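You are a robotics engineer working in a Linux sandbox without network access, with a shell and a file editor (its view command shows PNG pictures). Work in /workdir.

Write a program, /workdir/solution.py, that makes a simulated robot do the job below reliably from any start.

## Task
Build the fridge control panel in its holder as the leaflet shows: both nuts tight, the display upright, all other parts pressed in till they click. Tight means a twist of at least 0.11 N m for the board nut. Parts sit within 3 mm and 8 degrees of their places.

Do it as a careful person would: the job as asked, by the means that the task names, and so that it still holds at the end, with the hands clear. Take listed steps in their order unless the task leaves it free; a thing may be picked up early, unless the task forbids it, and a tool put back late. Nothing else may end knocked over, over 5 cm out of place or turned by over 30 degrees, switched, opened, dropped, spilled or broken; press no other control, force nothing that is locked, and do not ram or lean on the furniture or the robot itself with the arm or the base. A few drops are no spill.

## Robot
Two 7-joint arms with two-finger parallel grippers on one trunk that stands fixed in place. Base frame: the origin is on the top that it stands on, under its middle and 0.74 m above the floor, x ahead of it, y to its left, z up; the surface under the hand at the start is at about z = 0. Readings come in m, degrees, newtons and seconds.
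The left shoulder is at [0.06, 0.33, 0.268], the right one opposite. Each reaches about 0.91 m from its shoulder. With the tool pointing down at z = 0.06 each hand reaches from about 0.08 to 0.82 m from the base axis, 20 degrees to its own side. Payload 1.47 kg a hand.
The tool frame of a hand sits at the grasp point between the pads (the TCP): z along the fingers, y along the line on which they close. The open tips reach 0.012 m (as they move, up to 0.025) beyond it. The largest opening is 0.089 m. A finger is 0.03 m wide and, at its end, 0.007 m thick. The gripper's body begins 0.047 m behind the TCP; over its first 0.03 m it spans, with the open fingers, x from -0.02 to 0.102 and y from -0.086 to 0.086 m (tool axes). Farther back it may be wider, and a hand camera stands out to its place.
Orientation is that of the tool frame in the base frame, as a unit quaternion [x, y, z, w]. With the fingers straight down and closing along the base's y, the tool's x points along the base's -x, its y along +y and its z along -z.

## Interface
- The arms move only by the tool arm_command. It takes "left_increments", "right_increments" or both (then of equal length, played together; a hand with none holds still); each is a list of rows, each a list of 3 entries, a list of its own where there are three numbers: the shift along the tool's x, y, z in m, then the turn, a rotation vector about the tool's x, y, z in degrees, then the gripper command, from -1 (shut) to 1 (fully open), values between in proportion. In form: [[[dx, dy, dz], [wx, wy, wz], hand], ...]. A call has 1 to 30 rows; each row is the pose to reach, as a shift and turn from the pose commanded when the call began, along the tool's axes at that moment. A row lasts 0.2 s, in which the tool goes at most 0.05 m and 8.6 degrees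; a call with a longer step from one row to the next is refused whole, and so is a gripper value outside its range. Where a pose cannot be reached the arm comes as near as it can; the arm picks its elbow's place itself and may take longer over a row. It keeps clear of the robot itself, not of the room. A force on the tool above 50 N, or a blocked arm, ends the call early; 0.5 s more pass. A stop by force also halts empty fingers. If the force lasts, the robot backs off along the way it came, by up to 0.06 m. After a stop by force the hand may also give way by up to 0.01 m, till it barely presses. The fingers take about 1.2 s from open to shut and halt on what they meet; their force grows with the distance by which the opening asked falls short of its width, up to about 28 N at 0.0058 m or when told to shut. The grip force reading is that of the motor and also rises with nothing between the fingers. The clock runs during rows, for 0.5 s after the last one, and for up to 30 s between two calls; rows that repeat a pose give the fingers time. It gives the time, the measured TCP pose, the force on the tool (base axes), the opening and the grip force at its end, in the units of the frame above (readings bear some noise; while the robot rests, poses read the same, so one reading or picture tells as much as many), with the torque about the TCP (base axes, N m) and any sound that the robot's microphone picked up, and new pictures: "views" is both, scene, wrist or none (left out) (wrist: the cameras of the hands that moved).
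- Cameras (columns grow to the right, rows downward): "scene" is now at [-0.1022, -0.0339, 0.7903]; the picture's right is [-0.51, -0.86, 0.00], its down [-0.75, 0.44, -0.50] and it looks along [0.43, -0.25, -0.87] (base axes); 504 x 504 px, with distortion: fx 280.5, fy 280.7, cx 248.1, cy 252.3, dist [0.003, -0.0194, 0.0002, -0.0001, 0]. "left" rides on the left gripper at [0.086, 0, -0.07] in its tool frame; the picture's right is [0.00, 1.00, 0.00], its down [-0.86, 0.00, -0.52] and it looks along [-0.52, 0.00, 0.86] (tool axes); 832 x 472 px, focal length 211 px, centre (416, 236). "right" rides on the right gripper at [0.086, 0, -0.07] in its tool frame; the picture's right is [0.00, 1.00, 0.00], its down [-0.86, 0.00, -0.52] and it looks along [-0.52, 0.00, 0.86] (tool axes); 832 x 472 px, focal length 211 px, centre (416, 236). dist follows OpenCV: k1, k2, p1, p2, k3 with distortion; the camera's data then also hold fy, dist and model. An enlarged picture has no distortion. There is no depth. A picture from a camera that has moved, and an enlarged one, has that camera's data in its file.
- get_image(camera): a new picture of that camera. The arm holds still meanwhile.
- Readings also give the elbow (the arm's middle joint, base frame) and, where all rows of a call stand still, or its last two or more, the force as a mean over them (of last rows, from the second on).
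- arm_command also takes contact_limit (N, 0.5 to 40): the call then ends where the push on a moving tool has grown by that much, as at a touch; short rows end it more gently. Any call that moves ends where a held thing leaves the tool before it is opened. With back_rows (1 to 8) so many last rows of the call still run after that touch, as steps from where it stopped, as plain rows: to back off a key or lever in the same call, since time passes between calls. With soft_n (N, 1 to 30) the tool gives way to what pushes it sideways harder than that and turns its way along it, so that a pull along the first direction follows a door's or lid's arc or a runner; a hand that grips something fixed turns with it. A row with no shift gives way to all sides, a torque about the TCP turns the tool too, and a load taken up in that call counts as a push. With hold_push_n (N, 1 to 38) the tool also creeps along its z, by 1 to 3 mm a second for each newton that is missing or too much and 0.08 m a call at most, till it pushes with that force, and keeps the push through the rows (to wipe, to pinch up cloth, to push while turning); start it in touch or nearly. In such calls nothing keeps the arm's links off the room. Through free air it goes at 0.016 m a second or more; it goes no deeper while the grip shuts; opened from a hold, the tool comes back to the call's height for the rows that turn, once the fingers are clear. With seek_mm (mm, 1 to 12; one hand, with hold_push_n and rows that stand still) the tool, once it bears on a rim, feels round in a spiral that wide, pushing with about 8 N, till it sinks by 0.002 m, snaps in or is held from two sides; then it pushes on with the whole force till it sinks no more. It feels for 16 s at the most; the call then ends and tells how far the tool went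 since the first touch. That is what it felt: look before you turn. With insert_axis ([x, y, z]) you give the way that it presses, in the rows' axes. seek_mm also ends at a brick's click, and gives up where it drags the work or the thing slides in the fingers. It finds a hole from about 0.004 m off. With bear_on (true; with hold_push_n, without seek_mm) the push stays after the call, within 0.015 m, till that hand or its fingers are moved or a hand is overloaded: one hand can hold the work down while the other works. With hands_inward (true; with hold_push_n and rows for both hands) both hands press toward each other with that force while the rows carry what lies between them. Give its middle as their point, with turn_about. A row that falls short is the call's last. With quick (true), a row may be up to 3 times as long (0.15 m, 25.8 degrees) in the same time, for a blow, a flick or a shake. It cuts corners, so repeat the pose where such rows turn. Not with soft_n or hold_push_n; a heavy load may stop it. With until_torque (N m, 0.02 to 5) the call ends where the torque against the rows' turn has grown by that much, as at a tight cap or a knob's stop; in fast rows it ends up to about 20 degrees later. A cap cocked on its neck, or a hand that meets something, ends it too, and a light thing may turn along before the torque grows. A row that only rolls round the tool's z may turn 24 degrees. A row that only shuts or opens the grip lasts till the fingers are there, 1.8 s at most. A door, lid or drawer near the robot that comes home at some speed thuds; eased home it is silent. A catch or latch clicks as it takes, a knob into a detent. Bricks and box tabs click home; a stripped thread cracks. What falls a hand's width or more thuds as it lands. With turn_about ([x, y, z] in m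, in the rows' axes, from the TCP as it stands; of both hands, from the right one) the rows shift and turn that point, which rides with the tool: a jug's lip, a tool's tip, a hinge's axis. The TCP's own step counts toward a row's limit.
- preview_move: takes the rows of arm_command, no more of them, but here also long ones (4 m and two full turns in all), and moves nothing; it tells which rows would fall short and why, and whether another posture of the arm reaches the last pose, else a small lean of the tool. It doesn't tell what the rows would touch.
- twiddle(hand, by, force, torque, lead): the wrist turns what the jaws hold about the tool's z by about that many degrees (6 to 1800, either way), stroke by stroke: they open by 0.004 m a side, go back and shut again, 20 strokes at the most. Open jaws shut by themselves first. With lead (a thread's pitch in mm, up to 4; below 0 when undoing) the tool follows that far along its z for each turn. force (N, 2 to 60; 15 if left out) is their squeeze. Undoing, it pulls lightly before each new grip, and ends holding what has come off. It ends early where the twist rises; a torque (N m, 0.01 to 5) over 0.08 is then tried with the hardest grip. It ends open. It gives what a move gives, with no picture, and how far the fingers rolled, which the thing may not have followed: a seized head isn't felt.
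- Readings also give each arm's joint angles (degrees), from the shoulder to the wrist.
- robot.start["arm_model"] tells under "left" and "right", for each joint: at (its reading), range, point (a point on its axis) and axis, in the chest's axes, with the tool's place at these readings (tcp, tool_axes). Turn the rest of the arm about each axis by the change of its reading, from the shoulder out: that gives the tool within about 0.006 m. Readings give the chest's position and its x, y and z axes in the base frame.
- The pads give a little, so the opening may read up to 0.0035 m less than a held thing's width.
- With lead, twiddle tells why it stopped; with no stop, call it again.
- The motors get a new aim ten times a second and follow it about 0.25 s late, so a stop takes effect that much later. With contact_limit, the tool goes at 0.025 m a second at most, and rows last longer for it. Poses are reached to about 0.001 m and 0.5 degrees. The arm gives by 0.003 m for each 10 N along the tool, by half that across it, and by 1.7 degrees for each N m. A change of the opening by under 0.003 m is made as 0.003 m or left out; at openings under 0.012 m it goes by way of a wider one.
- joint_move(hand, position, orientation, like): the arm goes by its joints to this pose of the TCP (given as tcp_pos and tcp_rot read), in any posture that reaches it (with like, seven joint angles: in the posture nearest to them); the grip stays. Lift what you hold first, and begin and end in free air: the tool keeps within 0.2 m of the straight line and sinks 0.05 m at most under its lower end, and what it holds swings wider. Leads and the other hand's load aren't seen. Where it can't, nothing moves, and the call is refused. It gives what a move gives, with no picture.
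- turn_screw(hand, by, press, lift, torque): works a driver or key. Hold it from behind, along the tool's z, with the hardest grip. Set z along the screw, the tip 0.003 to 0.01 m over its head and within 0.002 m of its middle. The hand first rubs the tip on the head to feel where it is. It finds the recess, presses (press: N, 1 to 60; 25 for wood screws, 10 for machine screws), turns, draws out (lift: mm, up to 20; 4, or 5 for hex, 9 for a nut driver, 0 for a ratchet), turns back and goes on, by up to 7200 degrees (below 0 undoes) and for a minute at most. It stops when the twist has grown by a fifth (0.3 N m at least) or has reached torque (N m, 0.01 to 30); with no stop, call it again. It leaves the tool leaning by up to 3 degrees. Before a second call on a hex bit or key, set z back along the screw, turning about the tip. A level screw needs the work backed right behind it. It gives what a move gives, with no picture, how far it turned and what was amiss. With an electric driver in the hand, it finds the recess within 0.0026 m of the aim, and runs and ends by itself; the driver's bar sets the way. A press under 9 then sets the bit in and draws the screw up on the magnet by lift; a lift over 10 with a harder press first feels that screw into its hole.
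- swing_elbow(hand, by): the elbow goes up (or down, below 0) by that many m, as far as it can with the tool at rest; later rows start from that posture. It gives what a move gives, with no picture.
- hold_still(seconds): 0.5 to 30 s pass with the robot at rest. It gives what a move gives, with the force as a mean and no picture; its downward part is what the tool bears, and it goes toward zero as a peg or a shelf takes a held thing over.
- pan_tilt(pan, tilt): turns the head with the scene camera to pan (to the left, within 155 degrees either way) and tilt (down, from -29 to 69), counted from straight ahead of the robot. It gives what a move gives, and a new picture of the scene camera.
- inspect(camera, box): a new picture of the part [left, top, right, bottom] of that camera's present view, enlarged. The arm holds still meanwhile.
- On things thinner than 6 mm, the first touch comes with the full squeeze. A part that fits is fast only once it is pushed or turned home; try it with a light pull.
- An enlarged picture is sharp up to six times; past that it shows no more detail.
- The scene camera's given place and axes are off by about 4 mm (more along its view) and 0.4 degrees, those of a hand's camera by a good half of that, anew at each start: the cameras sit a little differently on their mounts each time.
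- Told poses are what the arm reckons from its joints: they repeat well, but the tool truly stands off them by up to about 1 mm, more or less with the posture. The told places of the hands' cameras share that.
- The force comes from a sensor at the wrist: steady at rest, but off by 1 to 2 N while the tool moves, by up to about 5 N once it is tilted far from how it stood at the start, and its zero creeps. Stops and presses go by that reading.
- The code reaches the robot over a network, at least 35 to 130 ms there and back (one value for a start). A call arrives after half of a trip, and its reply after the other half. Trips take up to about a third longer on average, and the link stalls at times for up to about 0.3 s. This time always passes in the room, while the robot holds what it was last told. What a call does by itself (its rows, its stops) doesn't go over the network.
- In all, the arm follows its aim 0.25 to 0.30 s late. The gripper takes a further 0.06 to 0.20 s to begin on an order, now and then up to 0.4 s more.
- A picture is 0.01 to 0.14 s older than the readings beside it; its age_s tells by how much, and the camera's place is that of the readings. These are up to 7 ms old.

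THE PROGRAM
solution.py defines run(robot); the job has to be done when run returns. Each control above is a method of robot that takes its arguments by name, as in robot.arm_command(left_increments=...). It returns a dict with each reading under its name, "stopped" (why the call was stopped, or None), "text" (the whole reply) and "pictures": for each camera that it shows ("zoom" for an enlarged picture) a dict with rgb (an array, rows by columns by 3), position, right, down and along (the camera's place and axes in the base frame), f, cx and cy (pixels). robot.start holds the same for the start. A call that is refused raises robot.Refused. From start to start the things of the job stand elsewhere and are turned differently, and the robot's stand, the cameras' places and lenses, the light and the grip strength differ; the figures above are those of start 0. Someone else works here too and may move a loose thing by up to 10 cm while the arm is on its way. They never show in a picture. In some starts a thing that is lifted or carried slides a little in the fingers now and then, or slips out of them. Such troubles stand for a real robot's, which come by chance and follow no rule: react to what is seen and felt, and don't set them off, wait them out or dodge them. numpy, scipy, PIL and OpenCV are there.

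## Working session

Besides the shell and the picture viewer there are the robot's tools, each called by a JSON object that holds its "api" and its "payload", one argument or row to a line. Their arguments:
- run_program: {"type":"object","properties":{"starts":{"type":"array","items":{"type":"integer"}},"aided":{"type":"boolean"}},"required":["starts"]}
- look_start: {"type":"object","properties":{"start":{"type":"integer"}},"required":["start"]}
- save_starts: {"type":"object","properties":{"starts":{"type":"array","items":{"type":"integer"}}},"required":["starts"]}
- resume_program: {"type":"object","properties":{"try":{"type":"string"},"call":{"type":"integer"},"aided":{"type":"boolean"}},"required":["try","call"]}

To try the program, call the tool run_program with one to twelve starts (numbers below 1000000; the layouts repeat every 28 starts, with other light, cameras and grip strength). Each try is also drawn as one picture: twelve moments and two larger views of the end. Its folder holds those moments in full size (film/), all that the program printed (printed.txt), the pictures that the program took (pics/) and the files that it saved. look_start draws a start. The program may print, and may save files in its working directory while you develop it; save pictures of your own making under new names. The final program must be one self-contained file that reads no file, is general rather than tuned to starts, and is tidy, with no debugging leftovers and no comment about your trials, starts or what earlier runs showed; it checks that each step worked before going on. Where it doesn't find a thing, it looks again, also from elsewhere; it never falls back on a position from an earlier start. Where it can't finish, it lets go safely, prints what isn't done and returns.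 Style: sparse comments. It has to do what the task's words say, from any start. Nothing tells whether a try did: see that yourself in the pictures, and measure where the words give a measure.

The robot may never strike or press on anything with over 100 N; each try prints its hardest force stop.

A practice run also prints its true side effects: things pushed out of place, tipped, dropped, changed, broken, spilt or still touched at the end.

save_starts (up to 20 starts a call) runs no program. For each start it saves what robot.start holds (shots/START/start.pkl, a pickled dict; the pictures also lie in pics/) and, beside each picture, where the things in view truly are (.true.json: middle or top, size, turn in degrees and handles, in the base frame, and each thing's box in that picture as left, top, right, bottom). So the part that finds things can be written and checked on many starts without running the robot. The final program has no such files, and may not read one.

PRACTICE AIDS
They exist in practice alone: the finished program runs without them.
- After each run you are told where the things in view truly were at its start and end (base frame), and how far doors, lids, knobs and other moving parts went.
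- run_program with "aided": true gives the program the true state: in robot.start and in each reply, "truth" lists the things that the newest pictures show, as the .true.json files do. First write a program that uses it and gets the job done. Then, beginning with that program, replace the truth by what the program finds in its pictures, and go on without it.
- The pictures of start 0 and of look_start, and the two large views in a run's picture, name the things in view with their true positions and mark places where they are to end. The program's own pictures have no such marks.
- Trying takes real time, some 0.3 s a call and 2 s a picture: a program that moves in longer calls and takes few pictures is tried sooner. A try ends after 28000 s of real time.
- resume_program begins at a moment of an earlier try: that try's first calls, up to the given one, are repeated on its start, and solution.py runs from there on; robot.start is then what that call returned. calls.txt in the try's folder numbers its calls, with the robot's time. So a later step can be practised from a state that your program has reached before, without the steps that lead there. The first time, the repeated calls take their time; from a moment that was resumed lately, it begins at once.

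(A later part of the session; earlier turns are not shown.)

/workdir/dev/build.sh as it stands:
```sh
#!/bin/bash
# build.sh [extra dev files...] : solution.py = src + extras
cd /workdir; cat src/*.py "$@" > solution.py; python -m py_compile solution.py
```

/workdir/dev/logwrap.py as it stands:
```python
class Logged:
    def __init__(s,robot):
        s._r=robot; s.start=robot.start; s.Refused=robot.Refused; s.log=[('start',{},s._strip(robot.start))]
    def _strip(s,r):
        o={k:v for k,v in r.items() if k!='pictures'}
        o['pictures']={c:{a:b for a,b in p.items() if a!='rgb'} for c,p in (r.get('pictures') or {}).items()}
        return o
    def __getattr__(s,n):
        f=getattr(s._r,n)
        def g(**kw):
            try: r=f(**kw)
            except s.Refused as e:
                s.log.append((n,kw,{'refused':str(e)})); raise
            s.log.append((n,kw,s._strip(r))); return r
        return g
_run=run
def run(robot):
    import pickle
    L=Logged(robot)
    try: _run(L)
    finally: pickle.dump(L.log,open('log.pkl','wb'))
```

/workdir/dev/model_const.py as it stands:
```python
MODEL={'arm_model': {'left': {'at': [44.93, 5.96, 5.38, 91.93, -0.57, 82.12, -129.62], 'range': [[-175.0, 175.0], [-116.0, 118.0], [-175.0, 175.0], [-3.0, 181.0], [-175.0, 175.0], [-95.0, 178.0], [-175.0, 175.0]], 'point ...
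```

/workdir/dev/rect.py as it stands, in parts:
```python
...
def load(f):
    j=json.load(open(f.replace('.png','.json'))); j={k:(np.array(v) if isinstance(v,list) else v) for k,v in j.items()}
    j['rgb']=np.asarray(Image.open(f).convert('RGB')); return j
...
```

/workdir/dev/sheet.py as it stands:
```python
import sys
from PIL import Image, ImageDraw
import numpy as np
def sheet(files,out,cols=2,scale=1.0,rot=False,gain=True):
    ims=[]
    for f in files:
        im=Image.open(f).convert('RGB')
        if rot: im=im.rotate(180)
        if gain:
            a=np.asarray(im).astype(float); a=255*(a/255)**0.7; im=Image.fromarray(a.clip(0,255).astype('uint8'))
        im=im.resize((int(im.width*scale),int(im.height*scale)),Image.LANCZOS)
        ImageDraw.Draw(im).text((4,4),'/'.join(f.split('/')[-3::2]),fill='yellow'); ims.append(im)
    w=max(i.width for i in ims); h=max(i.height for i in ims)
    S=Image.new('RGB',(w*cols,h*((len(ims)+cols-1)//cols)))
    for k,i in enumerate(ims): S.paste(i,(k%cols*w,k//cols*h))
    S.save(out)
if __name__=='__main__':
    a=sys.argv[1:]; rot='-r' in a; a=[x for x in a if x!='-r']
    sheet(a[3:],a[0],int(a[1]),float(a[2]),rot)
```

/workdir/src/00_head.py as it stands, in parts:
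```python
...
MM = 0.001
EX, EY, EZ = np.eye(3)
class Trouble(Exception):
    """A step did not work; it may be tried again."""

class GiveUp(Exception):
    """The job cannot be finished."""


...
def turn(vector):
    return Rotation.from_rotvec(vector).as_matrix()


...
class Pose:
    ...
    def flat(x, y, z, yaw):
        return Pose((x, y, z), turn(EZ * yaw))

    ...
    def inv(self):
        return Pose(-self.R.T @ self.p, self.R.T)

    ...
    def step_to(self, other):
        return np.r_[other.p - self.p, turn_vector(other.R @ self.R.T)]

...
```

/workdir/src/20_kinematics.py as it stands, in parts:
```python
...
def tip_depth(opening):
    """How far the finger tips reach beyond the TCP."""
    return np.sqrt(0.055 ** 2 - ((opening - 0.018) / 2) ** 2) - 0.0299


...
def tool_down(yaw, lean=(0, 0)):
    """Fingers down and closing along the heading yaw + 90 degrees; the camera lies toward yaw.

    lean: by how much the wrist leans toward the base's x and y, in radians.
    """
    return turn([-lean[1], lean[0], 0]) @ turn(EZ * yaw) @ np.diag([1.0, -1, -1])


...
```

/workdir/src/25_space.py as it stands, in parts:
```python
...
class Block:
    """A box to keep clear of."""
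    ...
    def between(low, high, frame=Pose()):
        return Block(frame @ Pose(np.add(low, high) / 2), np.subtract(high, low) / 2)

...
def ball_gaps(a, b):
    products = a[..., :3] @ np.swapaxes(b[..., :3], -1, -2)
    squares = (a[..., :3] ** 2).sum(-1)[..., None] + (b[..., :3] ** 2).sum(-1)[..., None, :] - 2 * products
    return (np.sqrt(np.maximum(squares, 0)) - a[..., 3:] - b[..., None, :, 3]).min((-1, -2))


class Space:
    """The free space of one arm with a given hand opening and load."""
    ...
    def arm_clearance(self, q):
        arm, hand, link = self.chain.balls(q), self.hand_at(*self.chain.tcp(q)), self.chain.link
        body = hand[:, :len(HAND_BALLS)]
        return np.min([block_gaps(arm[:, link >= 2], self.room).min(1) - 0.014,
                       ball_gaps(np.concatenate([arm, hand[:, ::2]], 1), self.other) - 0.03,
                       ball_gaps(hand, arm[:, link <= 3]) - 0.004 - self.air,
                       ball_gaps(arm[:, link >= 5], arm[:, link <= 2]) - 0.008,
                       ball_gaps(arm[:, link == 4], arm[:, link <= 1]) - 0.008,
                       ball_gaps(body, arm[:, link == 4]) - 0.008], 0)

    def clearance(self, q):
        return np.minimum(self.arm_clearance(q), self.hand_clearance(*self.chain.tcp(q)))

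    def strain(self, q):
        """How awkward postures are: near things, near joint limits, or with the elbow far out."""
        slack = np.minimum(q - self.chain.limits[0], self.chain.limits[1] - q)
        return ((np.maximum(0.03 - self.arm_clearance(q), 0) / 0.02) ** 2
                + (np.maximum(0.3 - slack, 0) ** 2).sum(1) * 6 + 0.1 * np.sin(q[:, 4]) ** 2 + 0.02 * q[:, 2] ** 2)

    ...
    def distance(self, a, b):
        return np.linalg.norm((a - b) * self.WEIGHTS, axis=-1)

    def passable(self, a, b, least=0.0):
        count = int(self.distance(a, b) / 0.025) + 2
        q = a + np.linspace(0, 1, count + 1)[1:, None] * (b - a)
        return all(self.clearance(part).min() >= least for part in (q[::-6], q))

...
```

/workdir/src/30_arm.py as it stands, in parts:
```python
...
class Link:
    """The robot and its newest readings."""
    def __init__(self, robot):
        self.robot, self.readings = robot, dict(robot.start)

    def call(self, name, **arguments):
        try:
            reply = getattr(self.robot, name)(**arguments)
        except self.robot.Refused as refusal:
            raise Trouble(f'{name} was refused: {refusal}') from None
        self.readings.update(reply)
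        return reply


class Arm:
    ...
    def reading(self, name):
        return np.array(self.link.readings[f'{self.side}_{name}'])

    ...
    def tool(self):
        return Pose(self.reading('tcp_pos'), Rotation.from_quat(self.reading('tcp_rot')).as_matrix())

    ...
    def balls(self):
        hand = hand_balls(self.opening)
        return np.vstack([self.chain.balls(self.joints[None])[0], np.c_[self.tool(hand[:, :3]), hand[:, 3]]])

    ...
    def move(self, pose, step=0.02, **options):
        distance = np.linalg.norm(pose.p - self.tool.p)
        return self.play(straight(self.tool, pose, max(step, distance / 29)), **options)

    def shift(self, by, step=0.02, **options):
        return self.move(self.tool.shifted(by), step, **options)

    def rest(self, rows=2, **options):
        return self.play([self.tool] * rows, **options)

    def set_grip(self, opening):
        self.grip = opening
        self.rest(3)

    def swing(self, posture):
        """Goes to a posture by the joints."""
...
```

View /workdir/pics/a.png

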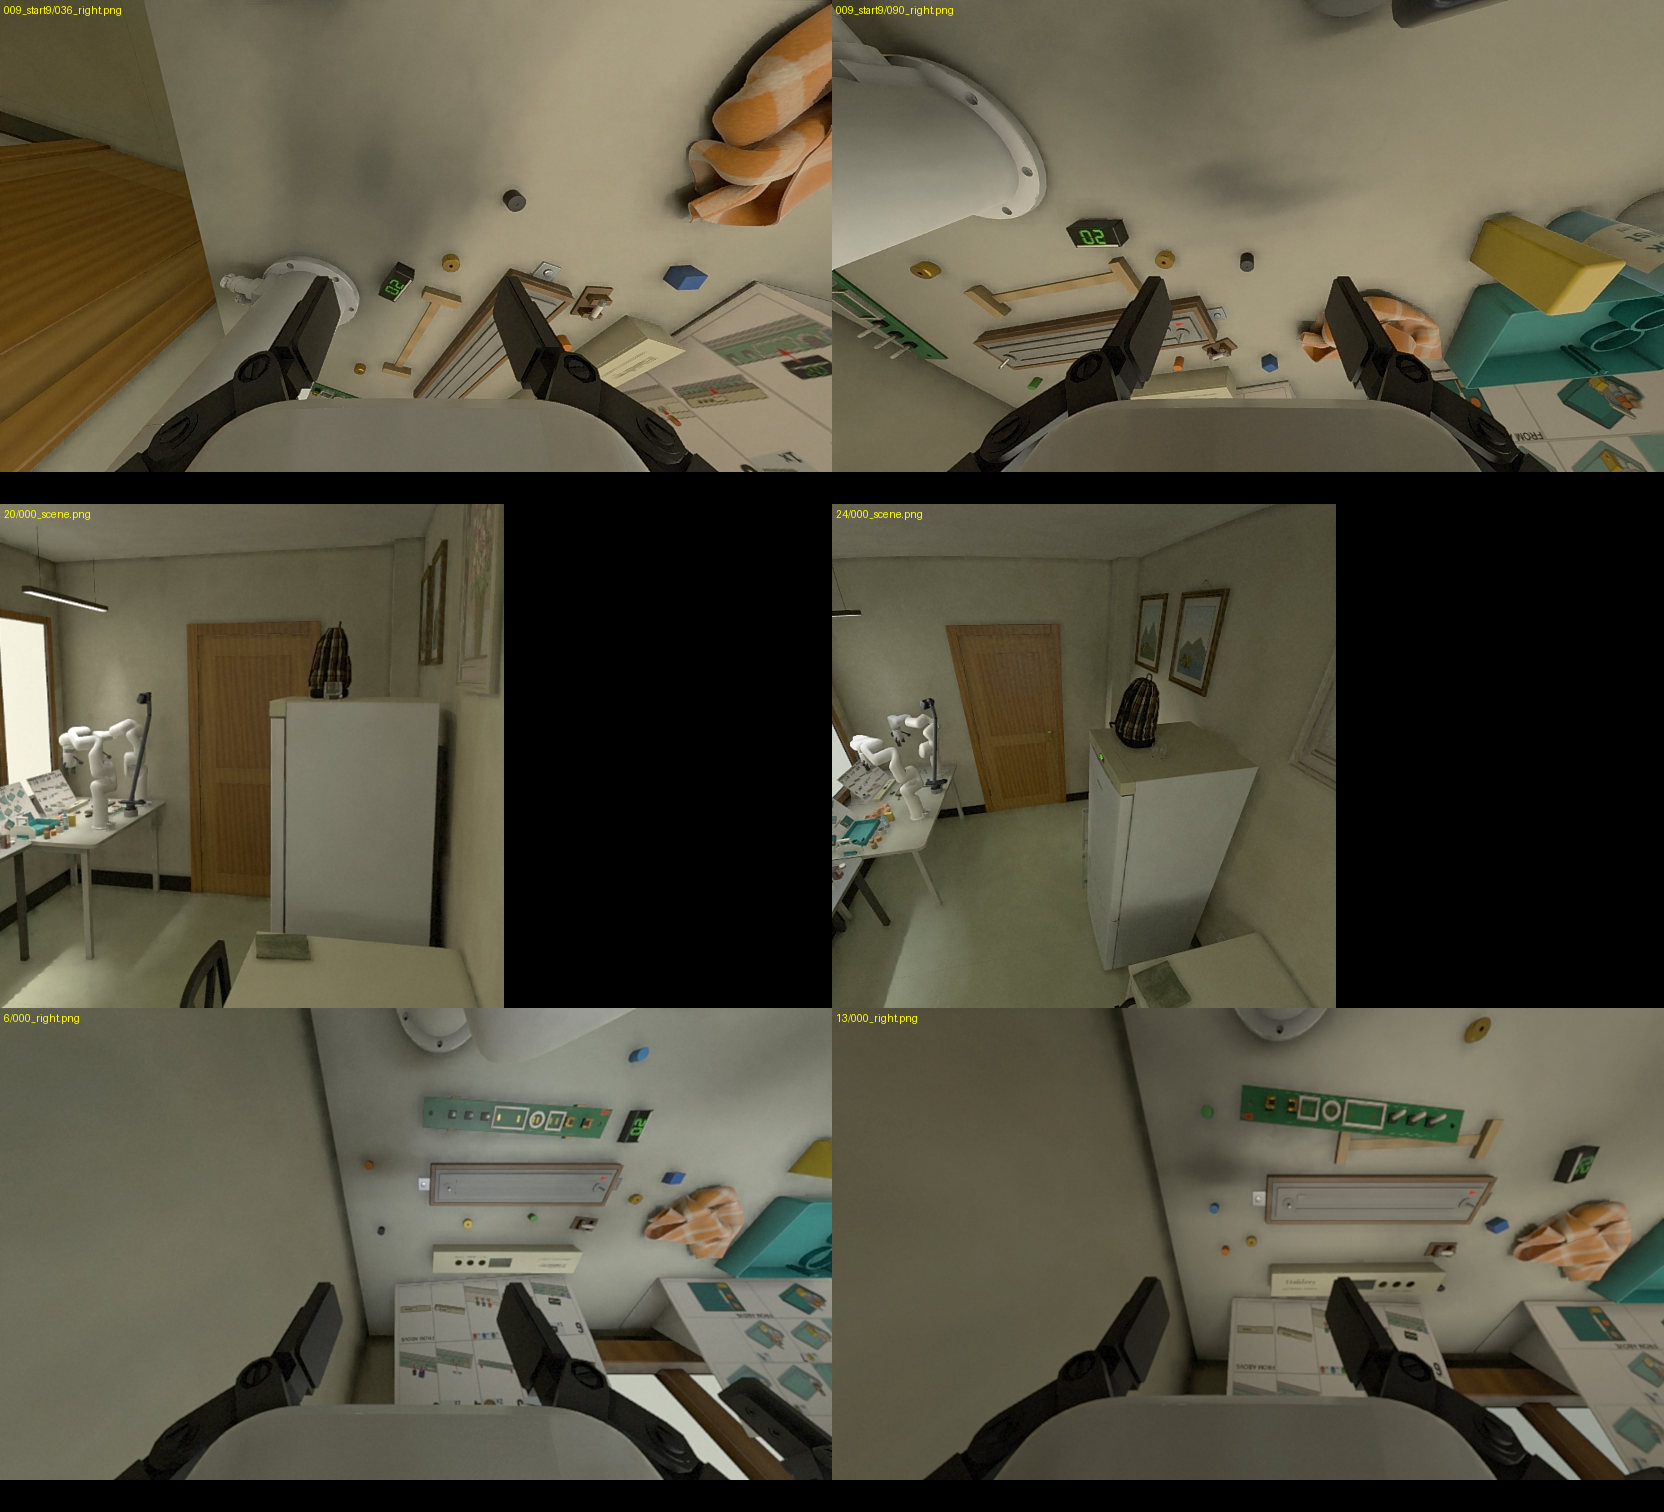

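```bash
cd /workdir; python - <<'E'
s=open('src/25_space.py').read()
s=s.replace("""                       ball_gaps(hand, arm[:, link <= 3]) - 0.004 - self.air,
                       ball_gaps(arm[:, link >= 5], arm[:, link <= 2]) - 0.008,
""","""                       ball_gaps(hand, arm[:, link <= 3]) - 0.004 - self.air,
                       ball_gaps(body, arm[:, link <= 3]) - 0.022,
                       ball_gaps(arm[:, link >= 5], arm[:, link <= 2]) - 0.022,
""")
open('src/25_space.py','w').write(s)
E
cat > src/35_pilot.py <<'E'


class Pilot:
    """Moves the arms clear of the room, the things on the bench and each other."""

    def __init__(self, robot):
        self.link = Link(robot)
        self.left, self.right = Arm(self.link, 'left'), Arm(self.link, 'right')
        self.random = np.random.default_rng(1)
        self.room, self.things = [], {}

    def space(self, arm, skip=(), opening=None, load=None, air=0.0):
        other = self.left if arm is self.right else self.right
        things = [block for name, blocks in self.things.items() if name not in skip for block in blocks]
        return Space(arm.chain, self.room, things, other.balls(), arm.opening if opening is None else opening, load, air)

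    def drive(self, arm, space, postures):
        """Goes through postures; tells whether the arm kept to them."""
        for posture in postures:
            begin = arm.joints
            count = int(space.distance(begin, posture) / 0.6) + 1
            for k in range(1, count + 1):
                aim = begin + (posture - begin) * k / count
                arm.swing(aim)
                if space.distance(arm.joints, aim) > 0.2:
                    return False
        return True

    def travel(self, arm, space, goals):
        """Goes to the first of the postures to which there is a way; returns its index."""
        for index, goal in enumerate(goals[:6]):
            for _ in range(3):
                route = space.route(arm.joints, goal, self.random)
                if route is None:
                    break
                try:
                    if self.drive(arm, space, route):
                        return index
                except Refusal:
                    break
        raise Trouble(f'no free way for the {arm.side} arm')

    def go(self, arm, poses, **surroundings):
        """Goes to one of the tool poses."""
        space = self.space(arm, **{'air': 0.008, **surroundings})
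        postures, index = space.postures(poses, arm.joints)
        if not len(postures):
            raise Trouble(f'out of reach of the {arm.side} arm')
        order = np.argsort(space.strain(postures) + 0.5 * space.distance(postures, arm.joints))
        return poses[index[order[self.travel(arm, space, postures[order])]]]
E
python - <<'E'
s=open('/workdir/src/00_head.py').read()
s=s.replace('''class GiveUp''','''class Refusal(Trouble):
    """The robot did not take a call."""


class GiveUp''')
open('/workdir/src/00_head.py','w').write(s)
s=open('/workdir/src/30_arm.py').read()
s=s.replace("raise Trouble(f'{name} was refused","raise Refusal(f'{name} was refused")
s=s.replace("self.robot, self.readings = robot, dict(robot.start)","self.robot, self.readings = robot, dict(robot.start)")
open('/workdir/src/30_arm.py','w').write(s)
E
cat > dev/lib2.py <<'E'

np.set_printoptions(precision=1,suppress=True,linewidth=200)
class X(Pilot):
    def __init__(s,robot,hy):
        for k in MODEL: robot.start.setdefault(k,MODEL[k])
        Pilot.__init__(s,robot); s.a=s.right; s.T={}; s.hy=hy; s.H=Pose.flat(.315,hy,0,-np.pi/2)
        s.room=[Block.between((-1,-2,-1),(2,2,0)),Block.between((-2,-3,-1),(2,hy-.35,2)),Block.between((-.15,-.035,0),(0.0,.035,.9)),Block.between((.15,hy+.42,0),(1,1,.15)),Block.between((.3,hy+.29,0),(.5,1,.05))]
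        s.room.append(Block.between((0,-.3,0),(.05,.7,.297),Pose((.55,hy,0),turn(EY*np.radians(27)))))
        s.things={'all':[Block.between((0.1,-1,0),(.6,1,.04))]}
        call=s.link.call
        def c(name,**k):
            r=call(name,**k); s.note(r); return r
        s.link.call=c; s.note(robot.start)
        if s.a.reading('gripper_force')>5: s.a.grip=0
    def note(s,r):
        if 'right_tcp_pos' in r: s.last=r
        for t in r.get('truth') or []:
            n=t['name']
            if n=='board nut':
                L=s.T.setdefault('nuts',[]); L[:]=[q for q in L if np.linalg.norm(np.array(q['centre'])-t['centre'])>0.01]+[t]; s.fresh=[u for u in r['truth'] if u['name']==n]
            else: s.T[n]=t
    def say(s,tag):
        r=s.last; h=s.a.side; T=s.a.tool
        extra=[l for l in r['text'].split('\n') if l.split(':')[0] not in r or 'sound' in l]
        extra=[l[:260] for l in extra if 'joints allow' not in l and not l.startswith(('truth','stops so far','hardest','stopped'))]
        print(f"{tag:10s} t{r['time']} uvz{s.H.inv()(T.p)*1e3} lean{np.degrees(T.R[:2,2])} F{r[h+'_contact_force']} M{r[h+'_moment']} o{r[h+'_opening']*1e3:.1f} g{r[h+'_gripper_force']}",(r['stopped'] or '')[:70],' | '.join(extra))
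    def tr(s,*names):
        for n in names:
            for t in (s.fresh if n=='nuts' else [s.T[n]]): print('     truth',t['name'],s.H.inv()(t['centre'])*1e3,t.get('yaw'),t.get('tilt'),t.get('foot_top_z'))
    def exact(s,pose,n=3):
        s.a.move(pose)
        for k in range(n):
            e=s.a.tool.step_to(pose)
            if np.abs(e[:2]).max()<0.00055 and np.abs(e[3:]).max()<0.005: break
            s.a.move(pose)
        return s.a.tool.step_to(pose)
    def shot(s,k=2.0,at=(0,0,.03)):
        q=np.array([[0,1,0],[-.856,0,-.517],[-.517,0,.856]])@(np.array(at)-[.0856,0,-.0715]); u,v=np.array([416,236])+211*q[:2]/q[2]; w,h=416/k,236/k
        u=min(max(u,w),832-w); v=min(max(v,h),472-h)
        return s.link.call('inspect',camera=s.a.side,box=[int(round(x)) for x in (u-w,v-h,u+w,v+h)])
    def down(s,d,limit=4,tag='down',step=.001):
        s.a.shift(-EZ*d,step,contact_limit=limit); s.say(tag)
    def dz(s,d,step=.01): s.a.shift(EZ*d,step)
    def pick(s,c,yaws,w,ztip,extra=.012,dx=0):
        s.a.set_grip(w+extra)
        P=s.go(s.a,[Pose((c[0],c[1],.085),tool_down(np.radians(y)))@Pose((dx,0,0)) for y in yaws]); s.shot(3)
        s.exact(Pose((*P.p[:2],ztip+tip_depth(w)+.022),P.R)); s.shot(3)
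        s.down(s.a.tool.p[2]-ztip-tip_depth(w),6,step=.004); s.a.set_grip(0); s.say('grip'); s.shot(3)
        s.dz(.095-s.a.tool.p[2]); s.say('lift'); return P
    def over(s,u,v,yaw,z=.095):
        P=Pose(s.H((u*MM,v*MM,z)),tool_down(np.radians(yaw)))
        if s.a.tool.p[2]<.09: s.dz(.095-s.a.tool.p[2])
        s.go(s.a,[P]); return P
E
cat > dev/e6.py <<'E'

def run(robot):
    b=X(robot,-.165); a=b.a; L=b.left
    L.shift(EZ*.06); L.move(Pose((.33,.33,.42),L.tool.R),.04)
    t=b.T['circuit board']; c=np.array(t['centre']); yaw=t['yaw']
    u=-35; d=np.array([np.cos(np.radians(yaw)),np.sin(np.radians(yaw)),0])
    b.pick(c+d*u*MM,[yaw],.042,.012-.0015,.016); b.shot(1); b.tr('circuit board')
    P=b.over(u,0,-90,.1); b.shot(1); b.tr('circuit board')
    print(b.exact(Pose((*P.p[:2],.0415+tip_depth(.042)),P.R))*1e3); b.shot(1); b.shot(2); b.tr('circuit board')
    b.down(.025,4,'place'); a.rest(3); b.say('rest'); b.shot(1); b.tr('circuit board')
    a.set_grip(.055); b.say('open'); b.dz(.05); b.shot(1); b.tr('circuit board')
    # nut
    c=np.array([.343,.073]); b.pick(c,[-90],.02,.003); 
    P=b.over(-138,0,-90); b.shot(3); b.tr('nuts')
    print(b.exact(Pose((*P.p[:2],.046+tip_depth(.02)),P.R))*1e3); b.shot(3); b.shot(6); b.tr('nuts')
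    b.down(.015,3,'nut on'); a.rest(3); b.say('rest'); b.shot(4); b.tr('nuts')
    for k in range(4):
        b.link.call('twiddle',hand='right',by=720,lead=1.0,torque=0.13); b.say('twiddle'); b.shot(4); b.tr('nuts')
E
dev/build.sh dev/model_const.py dev/lib2.py dev/e6.py dev/logwrap.py
```

```text
(no output)
```

{"api": "run_program", "payload": {
  "starts": [6],
  "aided": true
}}

```text
start 6: the program crashed; ended at 64 s after 57 calls; force stops 0; side effects: fp nut1 is still touched; picture: runs/010_start6/film.png
truly, at the start (base frame, m): circuit board middle [0.206, -0.202, 0.025], turned -93.0 degrees; board nut middle [0.343, 0.073, 0.006], turned -178.0 degrees; board nut middle [0.397, -0.254, 0.006], turned 67.0 degrees; fuse middle [0.399, -0.004, 0.015], turned -97.0 degrees; relay middle [0.301, 0.118, 0.009], turned -88.0 degrees; buzzer middle [0.413, -0.438, 0.009], turned -105.0 degrees; number display middle [0.217, 0.0, 0.009], turned -179.0 degrees; panel cover middle [0.48, -0.165, 0.017], turned -90.0 degrees; orange key cap middle [0.279, -0.449, 0.008], turned -87.0 degrees; blue key cap middle [0.127, -0.041, 0.008], turned -81.0 degrees; green key cap middle [0.382, -0.121, 0.008], turned 115.0 degrees; fuse rest middle [0.399, -0.004, 0.007], turned -97.0 degrees; panel back plate middle [0.315, -0.165, 0.026], turned -90.0 degrees; board rest middle [0.206, -0.202, 0.006], turned -93.0 degrees; leaflet middle [0.646, -0.198, 0.133], turned -85.0 degrees; dishcloth middle [0.391, 0.224, 0.016], its own corners [[0.37, 0.206, 0.001], [0.388, 0.119, 0.009], [0.335, 0.232, 0.035], [0.481, 0.317, 0.001]], 32% lying open
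truly, at the end (base frame, m): circuit board middle [0.315, -0.166, 0.039], turned -90.0 degrees; board nut middle [0.315, -0.027, 0.073], turned -178.0 degrees; board nut middle [0.397, -0.254, 0.006], turned 67.0 degrees; fuse middle [0.399, -0.004, 0.015], turned -97.0 degrees; relay middle [0.301, 0.118, 0.009], turned -88.0 degrees; buzzer middle [0.413, -0.438, 0.009], turned -105.0 degrees; number display middle [0.217, 0.0, 0.009], turned -179.0 degrees; panel cover middle [0.48, -0.165, 0.017], turned -90.0 degrees; orange key cap middle [0.279, -0.449, 0.008], turned -87.0 degrees; blue key cap middle [0.127, -0.041, 0.008], turned -81.0 degrees; green key cap middle [0.382, -0.121, 0.008], turned 115.0 degrees; fuse rest middle [0.399, -0.004, 0.007], turned -97.0 degrees; panel back plate middle [0.315, -0.165, 0.026], turned -90.0 degrees; board rest middle [0.206, -0.202, 0.006], turned -93.0 degrees; dishcloth middle [0.391, 0.224, 0.016], its own corners [[0.37, 0.206, 0.001], [0.388, 0.119, 0.009], [0.335, 0.232, 0.035], [0.481, 0.317, 0.001]], 32% lying open; leaflet middle [0.646, -0.198, 0.133], turned -85.0 degrees
down       t14.6 uvz[   1.5 -106.6   33.7] lean[-0.1  0.1] F[-0.1, -0.3, 0.1] M[0.03, -0.02, 0.0] o58.0 g0.1  
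grip       t16.4 uvz[   1.4 -106.6   33.9] lean[-0.1  0.1] F[-0.4, -0.2, 0.9] M[0.12, 0.03, 0.03] o41.9 g27.2  
lift       t18.4 uvz[   1.5 -107.2   95.2] lean[0.2 0.2] F[0.1, 0.0, -0.6] M[0.03, 0.01, 0.0] o41.9 g27.2  
     truth circuit board [  37. -110.   87.] -93.0 0 [0.073, 0.1]
     truth circuit board [ 0.  0. 91.] -90.0 0 [0.078, 0.104]
[-0.5 -0.2 -0.2  2.8  2.8 -2.8]
     truth circuit board [ 0.  0. 57.] -90.0 0 [0.043, 0.07]
place      t28.2 uvz[-35.7   1.   48.1] lean[0.2 0. ] F[-0.2, 0.0, 0.1] M[0.07, -0.03, 0.0] o41.9 g27.1 stopped in row 21 (right hand): the force on the tool changed by as mu 
rest       t29.4 uvz[-35.7   1.   48.1] lean[0.2 0. ] F[-0.2, 0.0, 0.2] M[0.1, -0.01, 0.01] o41.9 g27.3  
     truth circuit board [ 0.  0. 39.] -90.0 0 [0.026, 0.052]
open       t31.1 uvz[-34.8   0.4  48. ] lean[0.2 0. ] F[0.1, 0.0, 0.1] M[0.0, 0.01, 0.0] o55.3 g0.1  
     truth circuit board [ 1.  0. 39.] -90.0 0 [0.026, 0.052]
down       t40.1 uvz[-237.5   28.4   28. ] lean[-0.  -0.2] F[-0.2, -0.2, 0.2] M[0.03, -0.03, -0.01] o32.0 g0.1  
grip       t41.9 uvz[-237.5   28.4   27.9] lean[-0.  -0.2] F[-0.2, -0.3, 0.2] M[0.02, -0.05, 0.0] o20.0 g27.9  
lift       t43.9 uvz[-237.8   27.7   94.8] lean[-0.  -0.2] F[0.0, -0.1, -0.3] M[0.01, -0.01, 0.0] o20.0 g27.9  
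Traceback (most recent call last):
  File "solution.py", line 839, in run
    try: _run(L)
         ~~~~^^^
  File "solution.py", line 815, in run
    P=b.over(-138,0,-90); b.shot(3); b.tr('nuts')
  File "solution.py", line 801, in over
    s.go(s.a,[P]); return P
    ~~~~^^^^^^^^^
  File "solution.py", line 747, in go
    return poses[index[order[self.travel(arm, space, postures[order])]]]
                             ~~~~~~~~~~~^^^^^^^^^^^^^^^^^^^^^^^^^^^^^
  File "solution.py", line 738, in travel
    raise Trouble(f'no free way for the {arm.side} arm')
<run_path>.Trouble: no free way for the right arm
```

```bash
cd /workdir; python - <<'E'
import pickle,numpy as np
log=pickle.load(open('runs/010_start6/log.pkl','rb'))
for i,(n,kw,r) in enumerate(log):
    if i>48: print(i,n,r.get('refused'),r.get('right_tcp_pos'),r.get('right_joint angles'),np.round(kw.get('like',[])),r.get('stopped'))
E
ls runs/010_start6/pics | grep png | tr '\n' ' '; cd runs/010_start6/pics; python ../../../dev/sheet.py /workdir/pics/a.png 3 0.75 $(ls *zoom.png | head -12)
```

```text
49 joint_move None [0.3152, -0.0271, 0.0955] [37.7, -1.3, 12.2, 142.8, 0.3, 38.4, 139.7] [ 18.  -1.  32. 143.   1.  38. 139.] None
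50 joint_move None [0.3152, -0.0272, 0.0954] [37.7, -1.3, 12.2, 142.8, 0.3, 38.4, 139.7] [ 18.  -1.  32. 143.   1.  38. 139.] None
51 joint_move None [0.3152, -0.0272, 0.0954] [37.7, -1.3, 12.2, 142.8, 0.3, 38.4, 139.7] [ 18.  -1.  32. 143.   1.  38. 139.] None
52 joint_move None [0.3152, -0.0272, 0.0954] [37.7, -1.3, 12.2, 142.8, 0.3, 38.4, 139.7] [ 55.  -1.  -6. 143.  -0.  38. 140.] None
53 joint_move None [0.3152, -0.0272, 0.0954] [37.7, -1.3, 12.2, 142.8, 0.3, 38.4, 139.7] [ 55.  -1.  -6. 143.  -0.  38. 140.] None
54 joint_move None [0.3152, -0.0272, 0.0954] [37.7, -1.3, 12.2, 142.8, 0.3, 38.4, 139.7] [ 55.  -1.  -6. 143.  -0.  38. 140.] None
55 joint_move None [0.3152, -0.0272, 0.0954] [37.7, -1.3, 12.2, 142.8, 0.3, 38.4, 139.7] [ 60.  -1. -10. 143.  -0.  38. 140.] None
56 joint_move None [0.3152, -0.0272, 0.0954] [37.7, -1.3, 12.2, 142.8, 0.3, 38.4, 139.7] [ 60.  -1. -10. 143.  -0.  38. 140.] None
57 joint_move None [0.3152, -0.0272, 0.0954] [37.7, -1.3, 12.2, 142.8, 0.3, 38.4, 139.7] [ 60.  -1. -10. 143.  -0.  38. 140.] None
000_left.png 000_right.png 000_scene.png 010_zoom.png 012_zoom.png 015_zoom.png 018_zoom.png 021_zoom.png 025_zoom.png 026_zoom.png 031_zoom.png 034_zoom.png 039_zoom.png 041_zoom.png 045_zoom.png 
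```

View /workdir/pics/a.png

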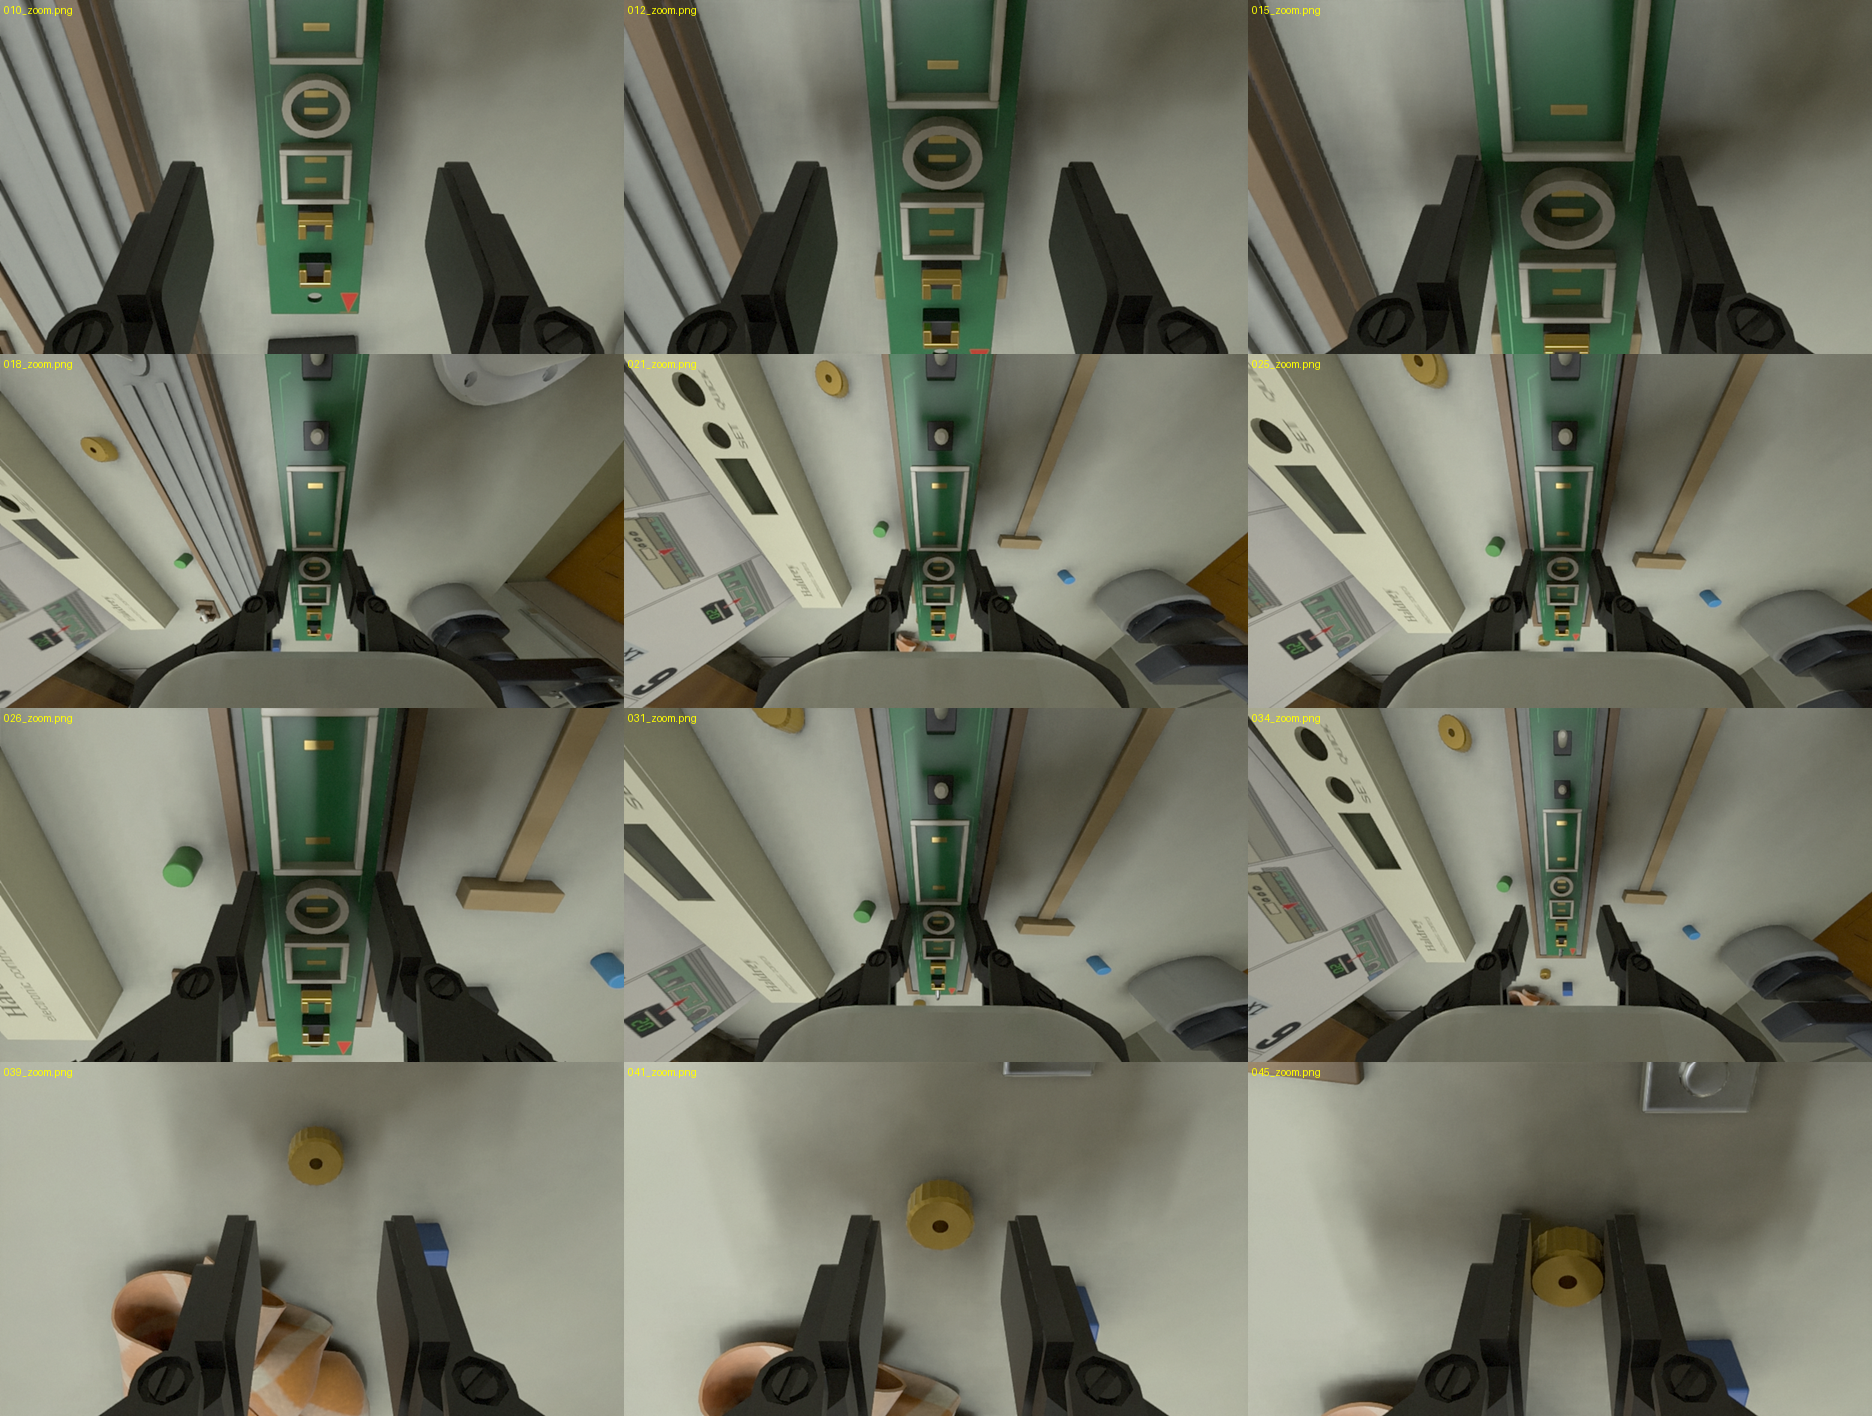

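```bash
cd /workdir; python - <<'E'
s=open('src/35_pilot.py').read()
s=s.replace("""                arm.swing(aim)
                if space.distance(arm.joints, aim) > 0.2:
                    return False
        return True
""","""                if not space.passable(arm.joints, aim, min(0, *space.clearance(np.array([arm.joints, aim]))) - 3 * MM):
                    return False
                arm.swing(aim)
        return True
""").replace("tells whether the arm kept to them","tells whether the way stayed free")
open('src/35_pilot.py','w').write(s)
E
cat > dev/e6.py <<'E'

def run(robot):
    b=X(robot,-.165); a=b.a; L=b.left
    P=b.over(-138,0,-90); b.shot(3); b.tr('nuts')
    print(b.exact(Pose((*P.p[:2],.046+tip_depth(.02)),P.R))*1e3); b.shot(3); b.shot(6); b.tr('nuts')
    b.down(.015,3,'nut on'); a.rest(3); b.say('rest'); b.shot(4); b.tr('nuts')
    for k in range(5):
        b.link.call('twiddle',hand='right',by=720,lead=1.0,torque=0.13); b.say('twiddle'); b.shot(4); b.tr('nuts','circuit board')
E
dev/build.sh dev/model_const.py dev/lib2.py dev/e6.py dev/logwrap.py; sed -n 44,52p runs/010_start6/calls.txt | cut -c1-120
```

```text
44 49.4 s joint_move
45 50.4 s joint_move
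46 51.4 s joint_move
47 52.4 s joint_move
48 53.5 s joint_move
49 54.6 s joint_move
50 55.8 s joint_move
51 57.0 s joint_move
52 58.1 s joint_move
```

{"api": "resume_program", "payload": {
  "try": "010_start6",
  "call": 49,
  "aided": true
}}

```text
start 6: the program ran to its end; ended at 252 s after 18 calls; force stops 0; side effects: fp nut1 is still touched; picture: runs/011_start6/film.png
truly, at the start (base frame, m): circuit board middle [0.206, -0.202, 0.025], turned -93.0 degrees; board nut middle [0.343, 0.073, 0.006], turned -178.0 degrees; board nut middle [0.397, -0.254, 0.006], turned 67.0 degrees; fuse middle [0.399, -0.004, 0.015], turned -97.0 degrees; relay middle [0.301, 0.118, 0.009], turned -88.0 degrees; buzzer middle [0.413, -0.438, 0.009], turned -105.0 degrees; number display middle [0.217, 0.0, 0.009], turned -179.0 degrees; panel cover middle [0.48, -0.165, 0.017], turned -90.0 degrees; orange key cap middle [0.279, -0.449, 0.008], turned -87.0 degrees; blue key cap middle [0.127, -0.041, 0.008], turned -81.0 degrees; green key cap middle [0.382, -0.121, 0.008], turned 115.0 degrees; fuse rest middle [0.399, -0.004, 0.007], turned -97.0 degrees; panel back plate middle [0.315, -0.165, 0.026], turned -90.0 degrees; board rest middle [0.206, -0.202, 0.006], turned -93.0 degrees; leaflet middle [0.646, -0.198, 0.133], turned -85.0 degrees; dishcloth middle [0.391, 0.224, 0.016], its own corners [[0.37, 0.206, 0.001], [0.388, 0.119, 0.009], [0.335, 0.232, 0.035], [0.481, 0.317, 0.001]], 32% lying open
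truly, at the end (base frame, m): circuit board middle [0.177, -0.049, 0.037], turned -171.0 degrees; board nut middle [0.314, -0.026, 0.035], turned -67.0 degrees; board nut middle [0.397, -0.254, 0.006], turned 67.0 degrees; fuse middle [0.399, -0.004, 0.015], turned -97.0 degrees; relay middle [0.301, 0.118, 0.009], turned -88.0 degrees; buzzer middle [0.413, -0.438, 0.009], turned -105.0 degrees; number display middle [0.217, 0.0, 0.009], turned -179.0 degrees; panel cover middle [0.48, -0.165, 0.017], turned -90.0 degrees; orange key cap middle [0.279, -0.449, 0.008], turned -87.0 degrees; blue key cap middle [0.114, 0.048, 0.008], turned -81.0 degrees; green key cap middle [0.382, -0.121, 0.008], turned 115.0 degrees; fuse rest middle [0.399, -0.004, 0.007], turned -97.0 degrees; panel back plate middle [0.315, -0.164, 0.026], turned -90.0 degrees; board rest middle [0.206, -0.202, 0.006], turned -93.0 degrees; dishcloth middle [0.391, 0.224, 0.016], its own corners [[0.37, 0.206, 0.001], [0.388, 0.119, 0.009], [0.335, 0.232, 0.035], [0.481, 0.317, 0.001]], 32% lying open; leaflet middle [0.646, -0.198, 0.133], turned -85.0 degrees
     truth board nut [-138.    0.   73.] -178.0 0 [0.068, 0.079]
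     truth board nut [89. 82.  6.] 67.0 0 [0.0, 0.011]
[ 0.3 -0.4  0.2 -0.   2.8  0. ]
     truth board nut [-139.   -1.   49.] -178.0 0 [0.043, 0.054]
     truth board nut [89. 82.  6.] 67.0 0 [0.0, 0.011]
nut on     t59.8 uvz[-138.3    0.    61.5] lean[0.2 0. ] F[0.2, -0.1, 0.5] M[-0.01, 0.03, 0.0] o20.0 g28.1 stopped in row 12 (right hand): the force on the tool changed by as mu 
rest       t61.0 uvz[-138.3    0.    61.5] lean[0.2 0. ] F[0.0, -0.1, 0.5] M[0.0, 0.02, 0.0] o20.0 g28.5  
     truth board nut [-139.   -1.   39.] -178.0 0 [0.034, 0.045]
     truth board nut [89. 82.  6.] 67.0 0 [0.0, 0.011]
twiddle    t143.7 uvz[-138.3   -1.    62.6] lean[-0.6 -0.1] F[-0.3, -0.1, 0.3] M[0.01, -0.05, -0.01] o75.6 g0.1  
     truth board nut [-138.   -1.   38.] -172.0 0 [0.032, 0.043]
     truth board nut [89. 82.  6.] 67.0 0 [0.0, 0.011]
     truth circuit board [-123. -139.   27.] -174.0 5 [0.0, 0.054]
twiddle    t193.8 uvz[-137.7    1.    63.6] lean[-1.   0.1] F[-0.1, 0.2, 1.1] M[0.0, -0.05, -0.02] o29.2 g0.1  
     truth board nut [-138.   -1.   37.] -171.0 1 [0.031, 0.042]
     truth board nut [89. 82.  6.] 67.0 0 [0.0, 0.011]
     truth circuit board [-112. -138.   28.] -170.0 6 [0.0, 0.055]
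twiddle    t248.1 uvz[-138.2    1.1   65.4] lean[-0.8 -0.1] F[-0.4, 0.1, 0.5] M[-0.02, -0.04, -0.02] o0.0 g22.4 the grip shut on nothing 
     truth board nut [-139.   -1.   35.] -67.0 0 [0.029, 0.04]
     truth board nut [89. 82.  6.] 67.0 0 [0.0, 0.011]
     truth circuit board [-116. -138.   37.] -171.0 1 [0.023, 0.052]
twiddle    t250.2 uvz[-138.3    1.1   65.4] lean[-0.8 -0.1] F[-0.3, 0.1, 0.4] M[-0.03, -0.02, -0.02] o0.0 g22.7 the jaws are shut, and hold nothing 
     truth board nut [-139.   -1.   35.] -67.0 0 [0.029, 0.04]
     truth board nut [89. 82.  6.] 67.0 0 [0.0, 0.011]
     truth circuit board [-116. -138.   37.] -171.0 1 [0.022, 0.052]
twiddle    t252.4 uvz[-138.3    1.1   65.4] lean[-0.7 -0.2] F[-0.3, 0.1, 0.3] M[-0.03, -0.03, -0.03] o0.0 g22.1 the jaws are shut, and hold nothing 
     truth board nut [-139.   -1.   35.] -67.0 0 [0.029, 0.04]
     truth board nut [89. 82.  6.] 67.0 0 [0.0, 0.011]
     truth circuit board [-116. -138.   37.] -171.0 1 [0.022, 0.052]
```

```bash
cd /workdir; python - <<'E'
import pickle,numpy as np
log=pickle.load(open('runs/011_start6/log.pkl','rb'))
for i,(n,kw,r) in enumerate(log):
    if n=='twiddle': print(i,[k for k in r if not k.startswith(('left','right','chest'))],r['right_joint angles'],[l[:300] for l in r['text'].split('\n') if not l.startswith(('left_','right_','chest','truth','head','time'))], {k:r[k] for k in r if 'roll' in k or 'turn' in k or 'twist' in k})
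E
cd runs/011_start6/pics; python ../../../dev/sheet.py /workdir/pics/a.png 3 0.75 $(ls *zoom.png | tail -9 | head -6) ../film/*0[2-7]*; ls ../film
```

```text
9 ['stopped', 'text', 'time', 'head pan, tilt', 'fingers rolled', 'strokes', 'truth', 'pictures'] [29.9, 4.1, 19.8, 143.6, -1.8, 33.0, 77.1] ['fingers rolled: 703.0', 'strokes: 6'] {'fingers rolled': 703.0}
11 ['stopped', 'text', 'time', 'head pan, tilt', 'fingers rolled', 'strokes', 'truth', 'pictures'] [28.8, 4.1, 20.5, 143.3, -0.9, 33.4, 76.3] ['fingers rolled: 720.0', 'strokes: 5'] {'fingers rolled': 720.0}
13 ['stopped', 'text', 'time', 'head pan, tilt', 'fingers rolled', 'strokes', 'truth', 'pictures'] [23.9, 4.1, 25.6, 143.1, -2.4, 33.9, -21.3] ['fingers rolled: 620.0', 'strokes: 4', 'stopped: the grip shut on nothing'] {'fingers rolled': 620.0}
15 ['stopped', 'text', 'time', 'head pan, tilt', 'fingers rolled', 'strokes', 'truth', 'pictures'] [23.9, 4.1, 25.6, 143.1, -2.4, 33.9, -21.3] ['fingers rolled: 0.0', 'strokes: 0', 'stopped: the jaws are shut, and hold nothing'] {'fingers rolled': 0.0}
17 ['stopped', 'text', 'time', 'head pan, tilt', 'fingers rolled', 'strokes', 'truth', 'pictures'] [23.9, 4.1, 25.6, 143.1, -2.4, 33.9, -21.3] ['fingers rolled: 0.0', 'strokes: 0', 'stopped: the jaws are shut, and hold nothing'] {'fingers rolled': 0.0}
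00_0s.png
01_7s.png
02_18s.png
03_23s.png
04_29s.png
05_40s.png
06_45s.png
07_56s.png
08_61s.png
09_144s.png
10_248s.png
11_252s.png
```

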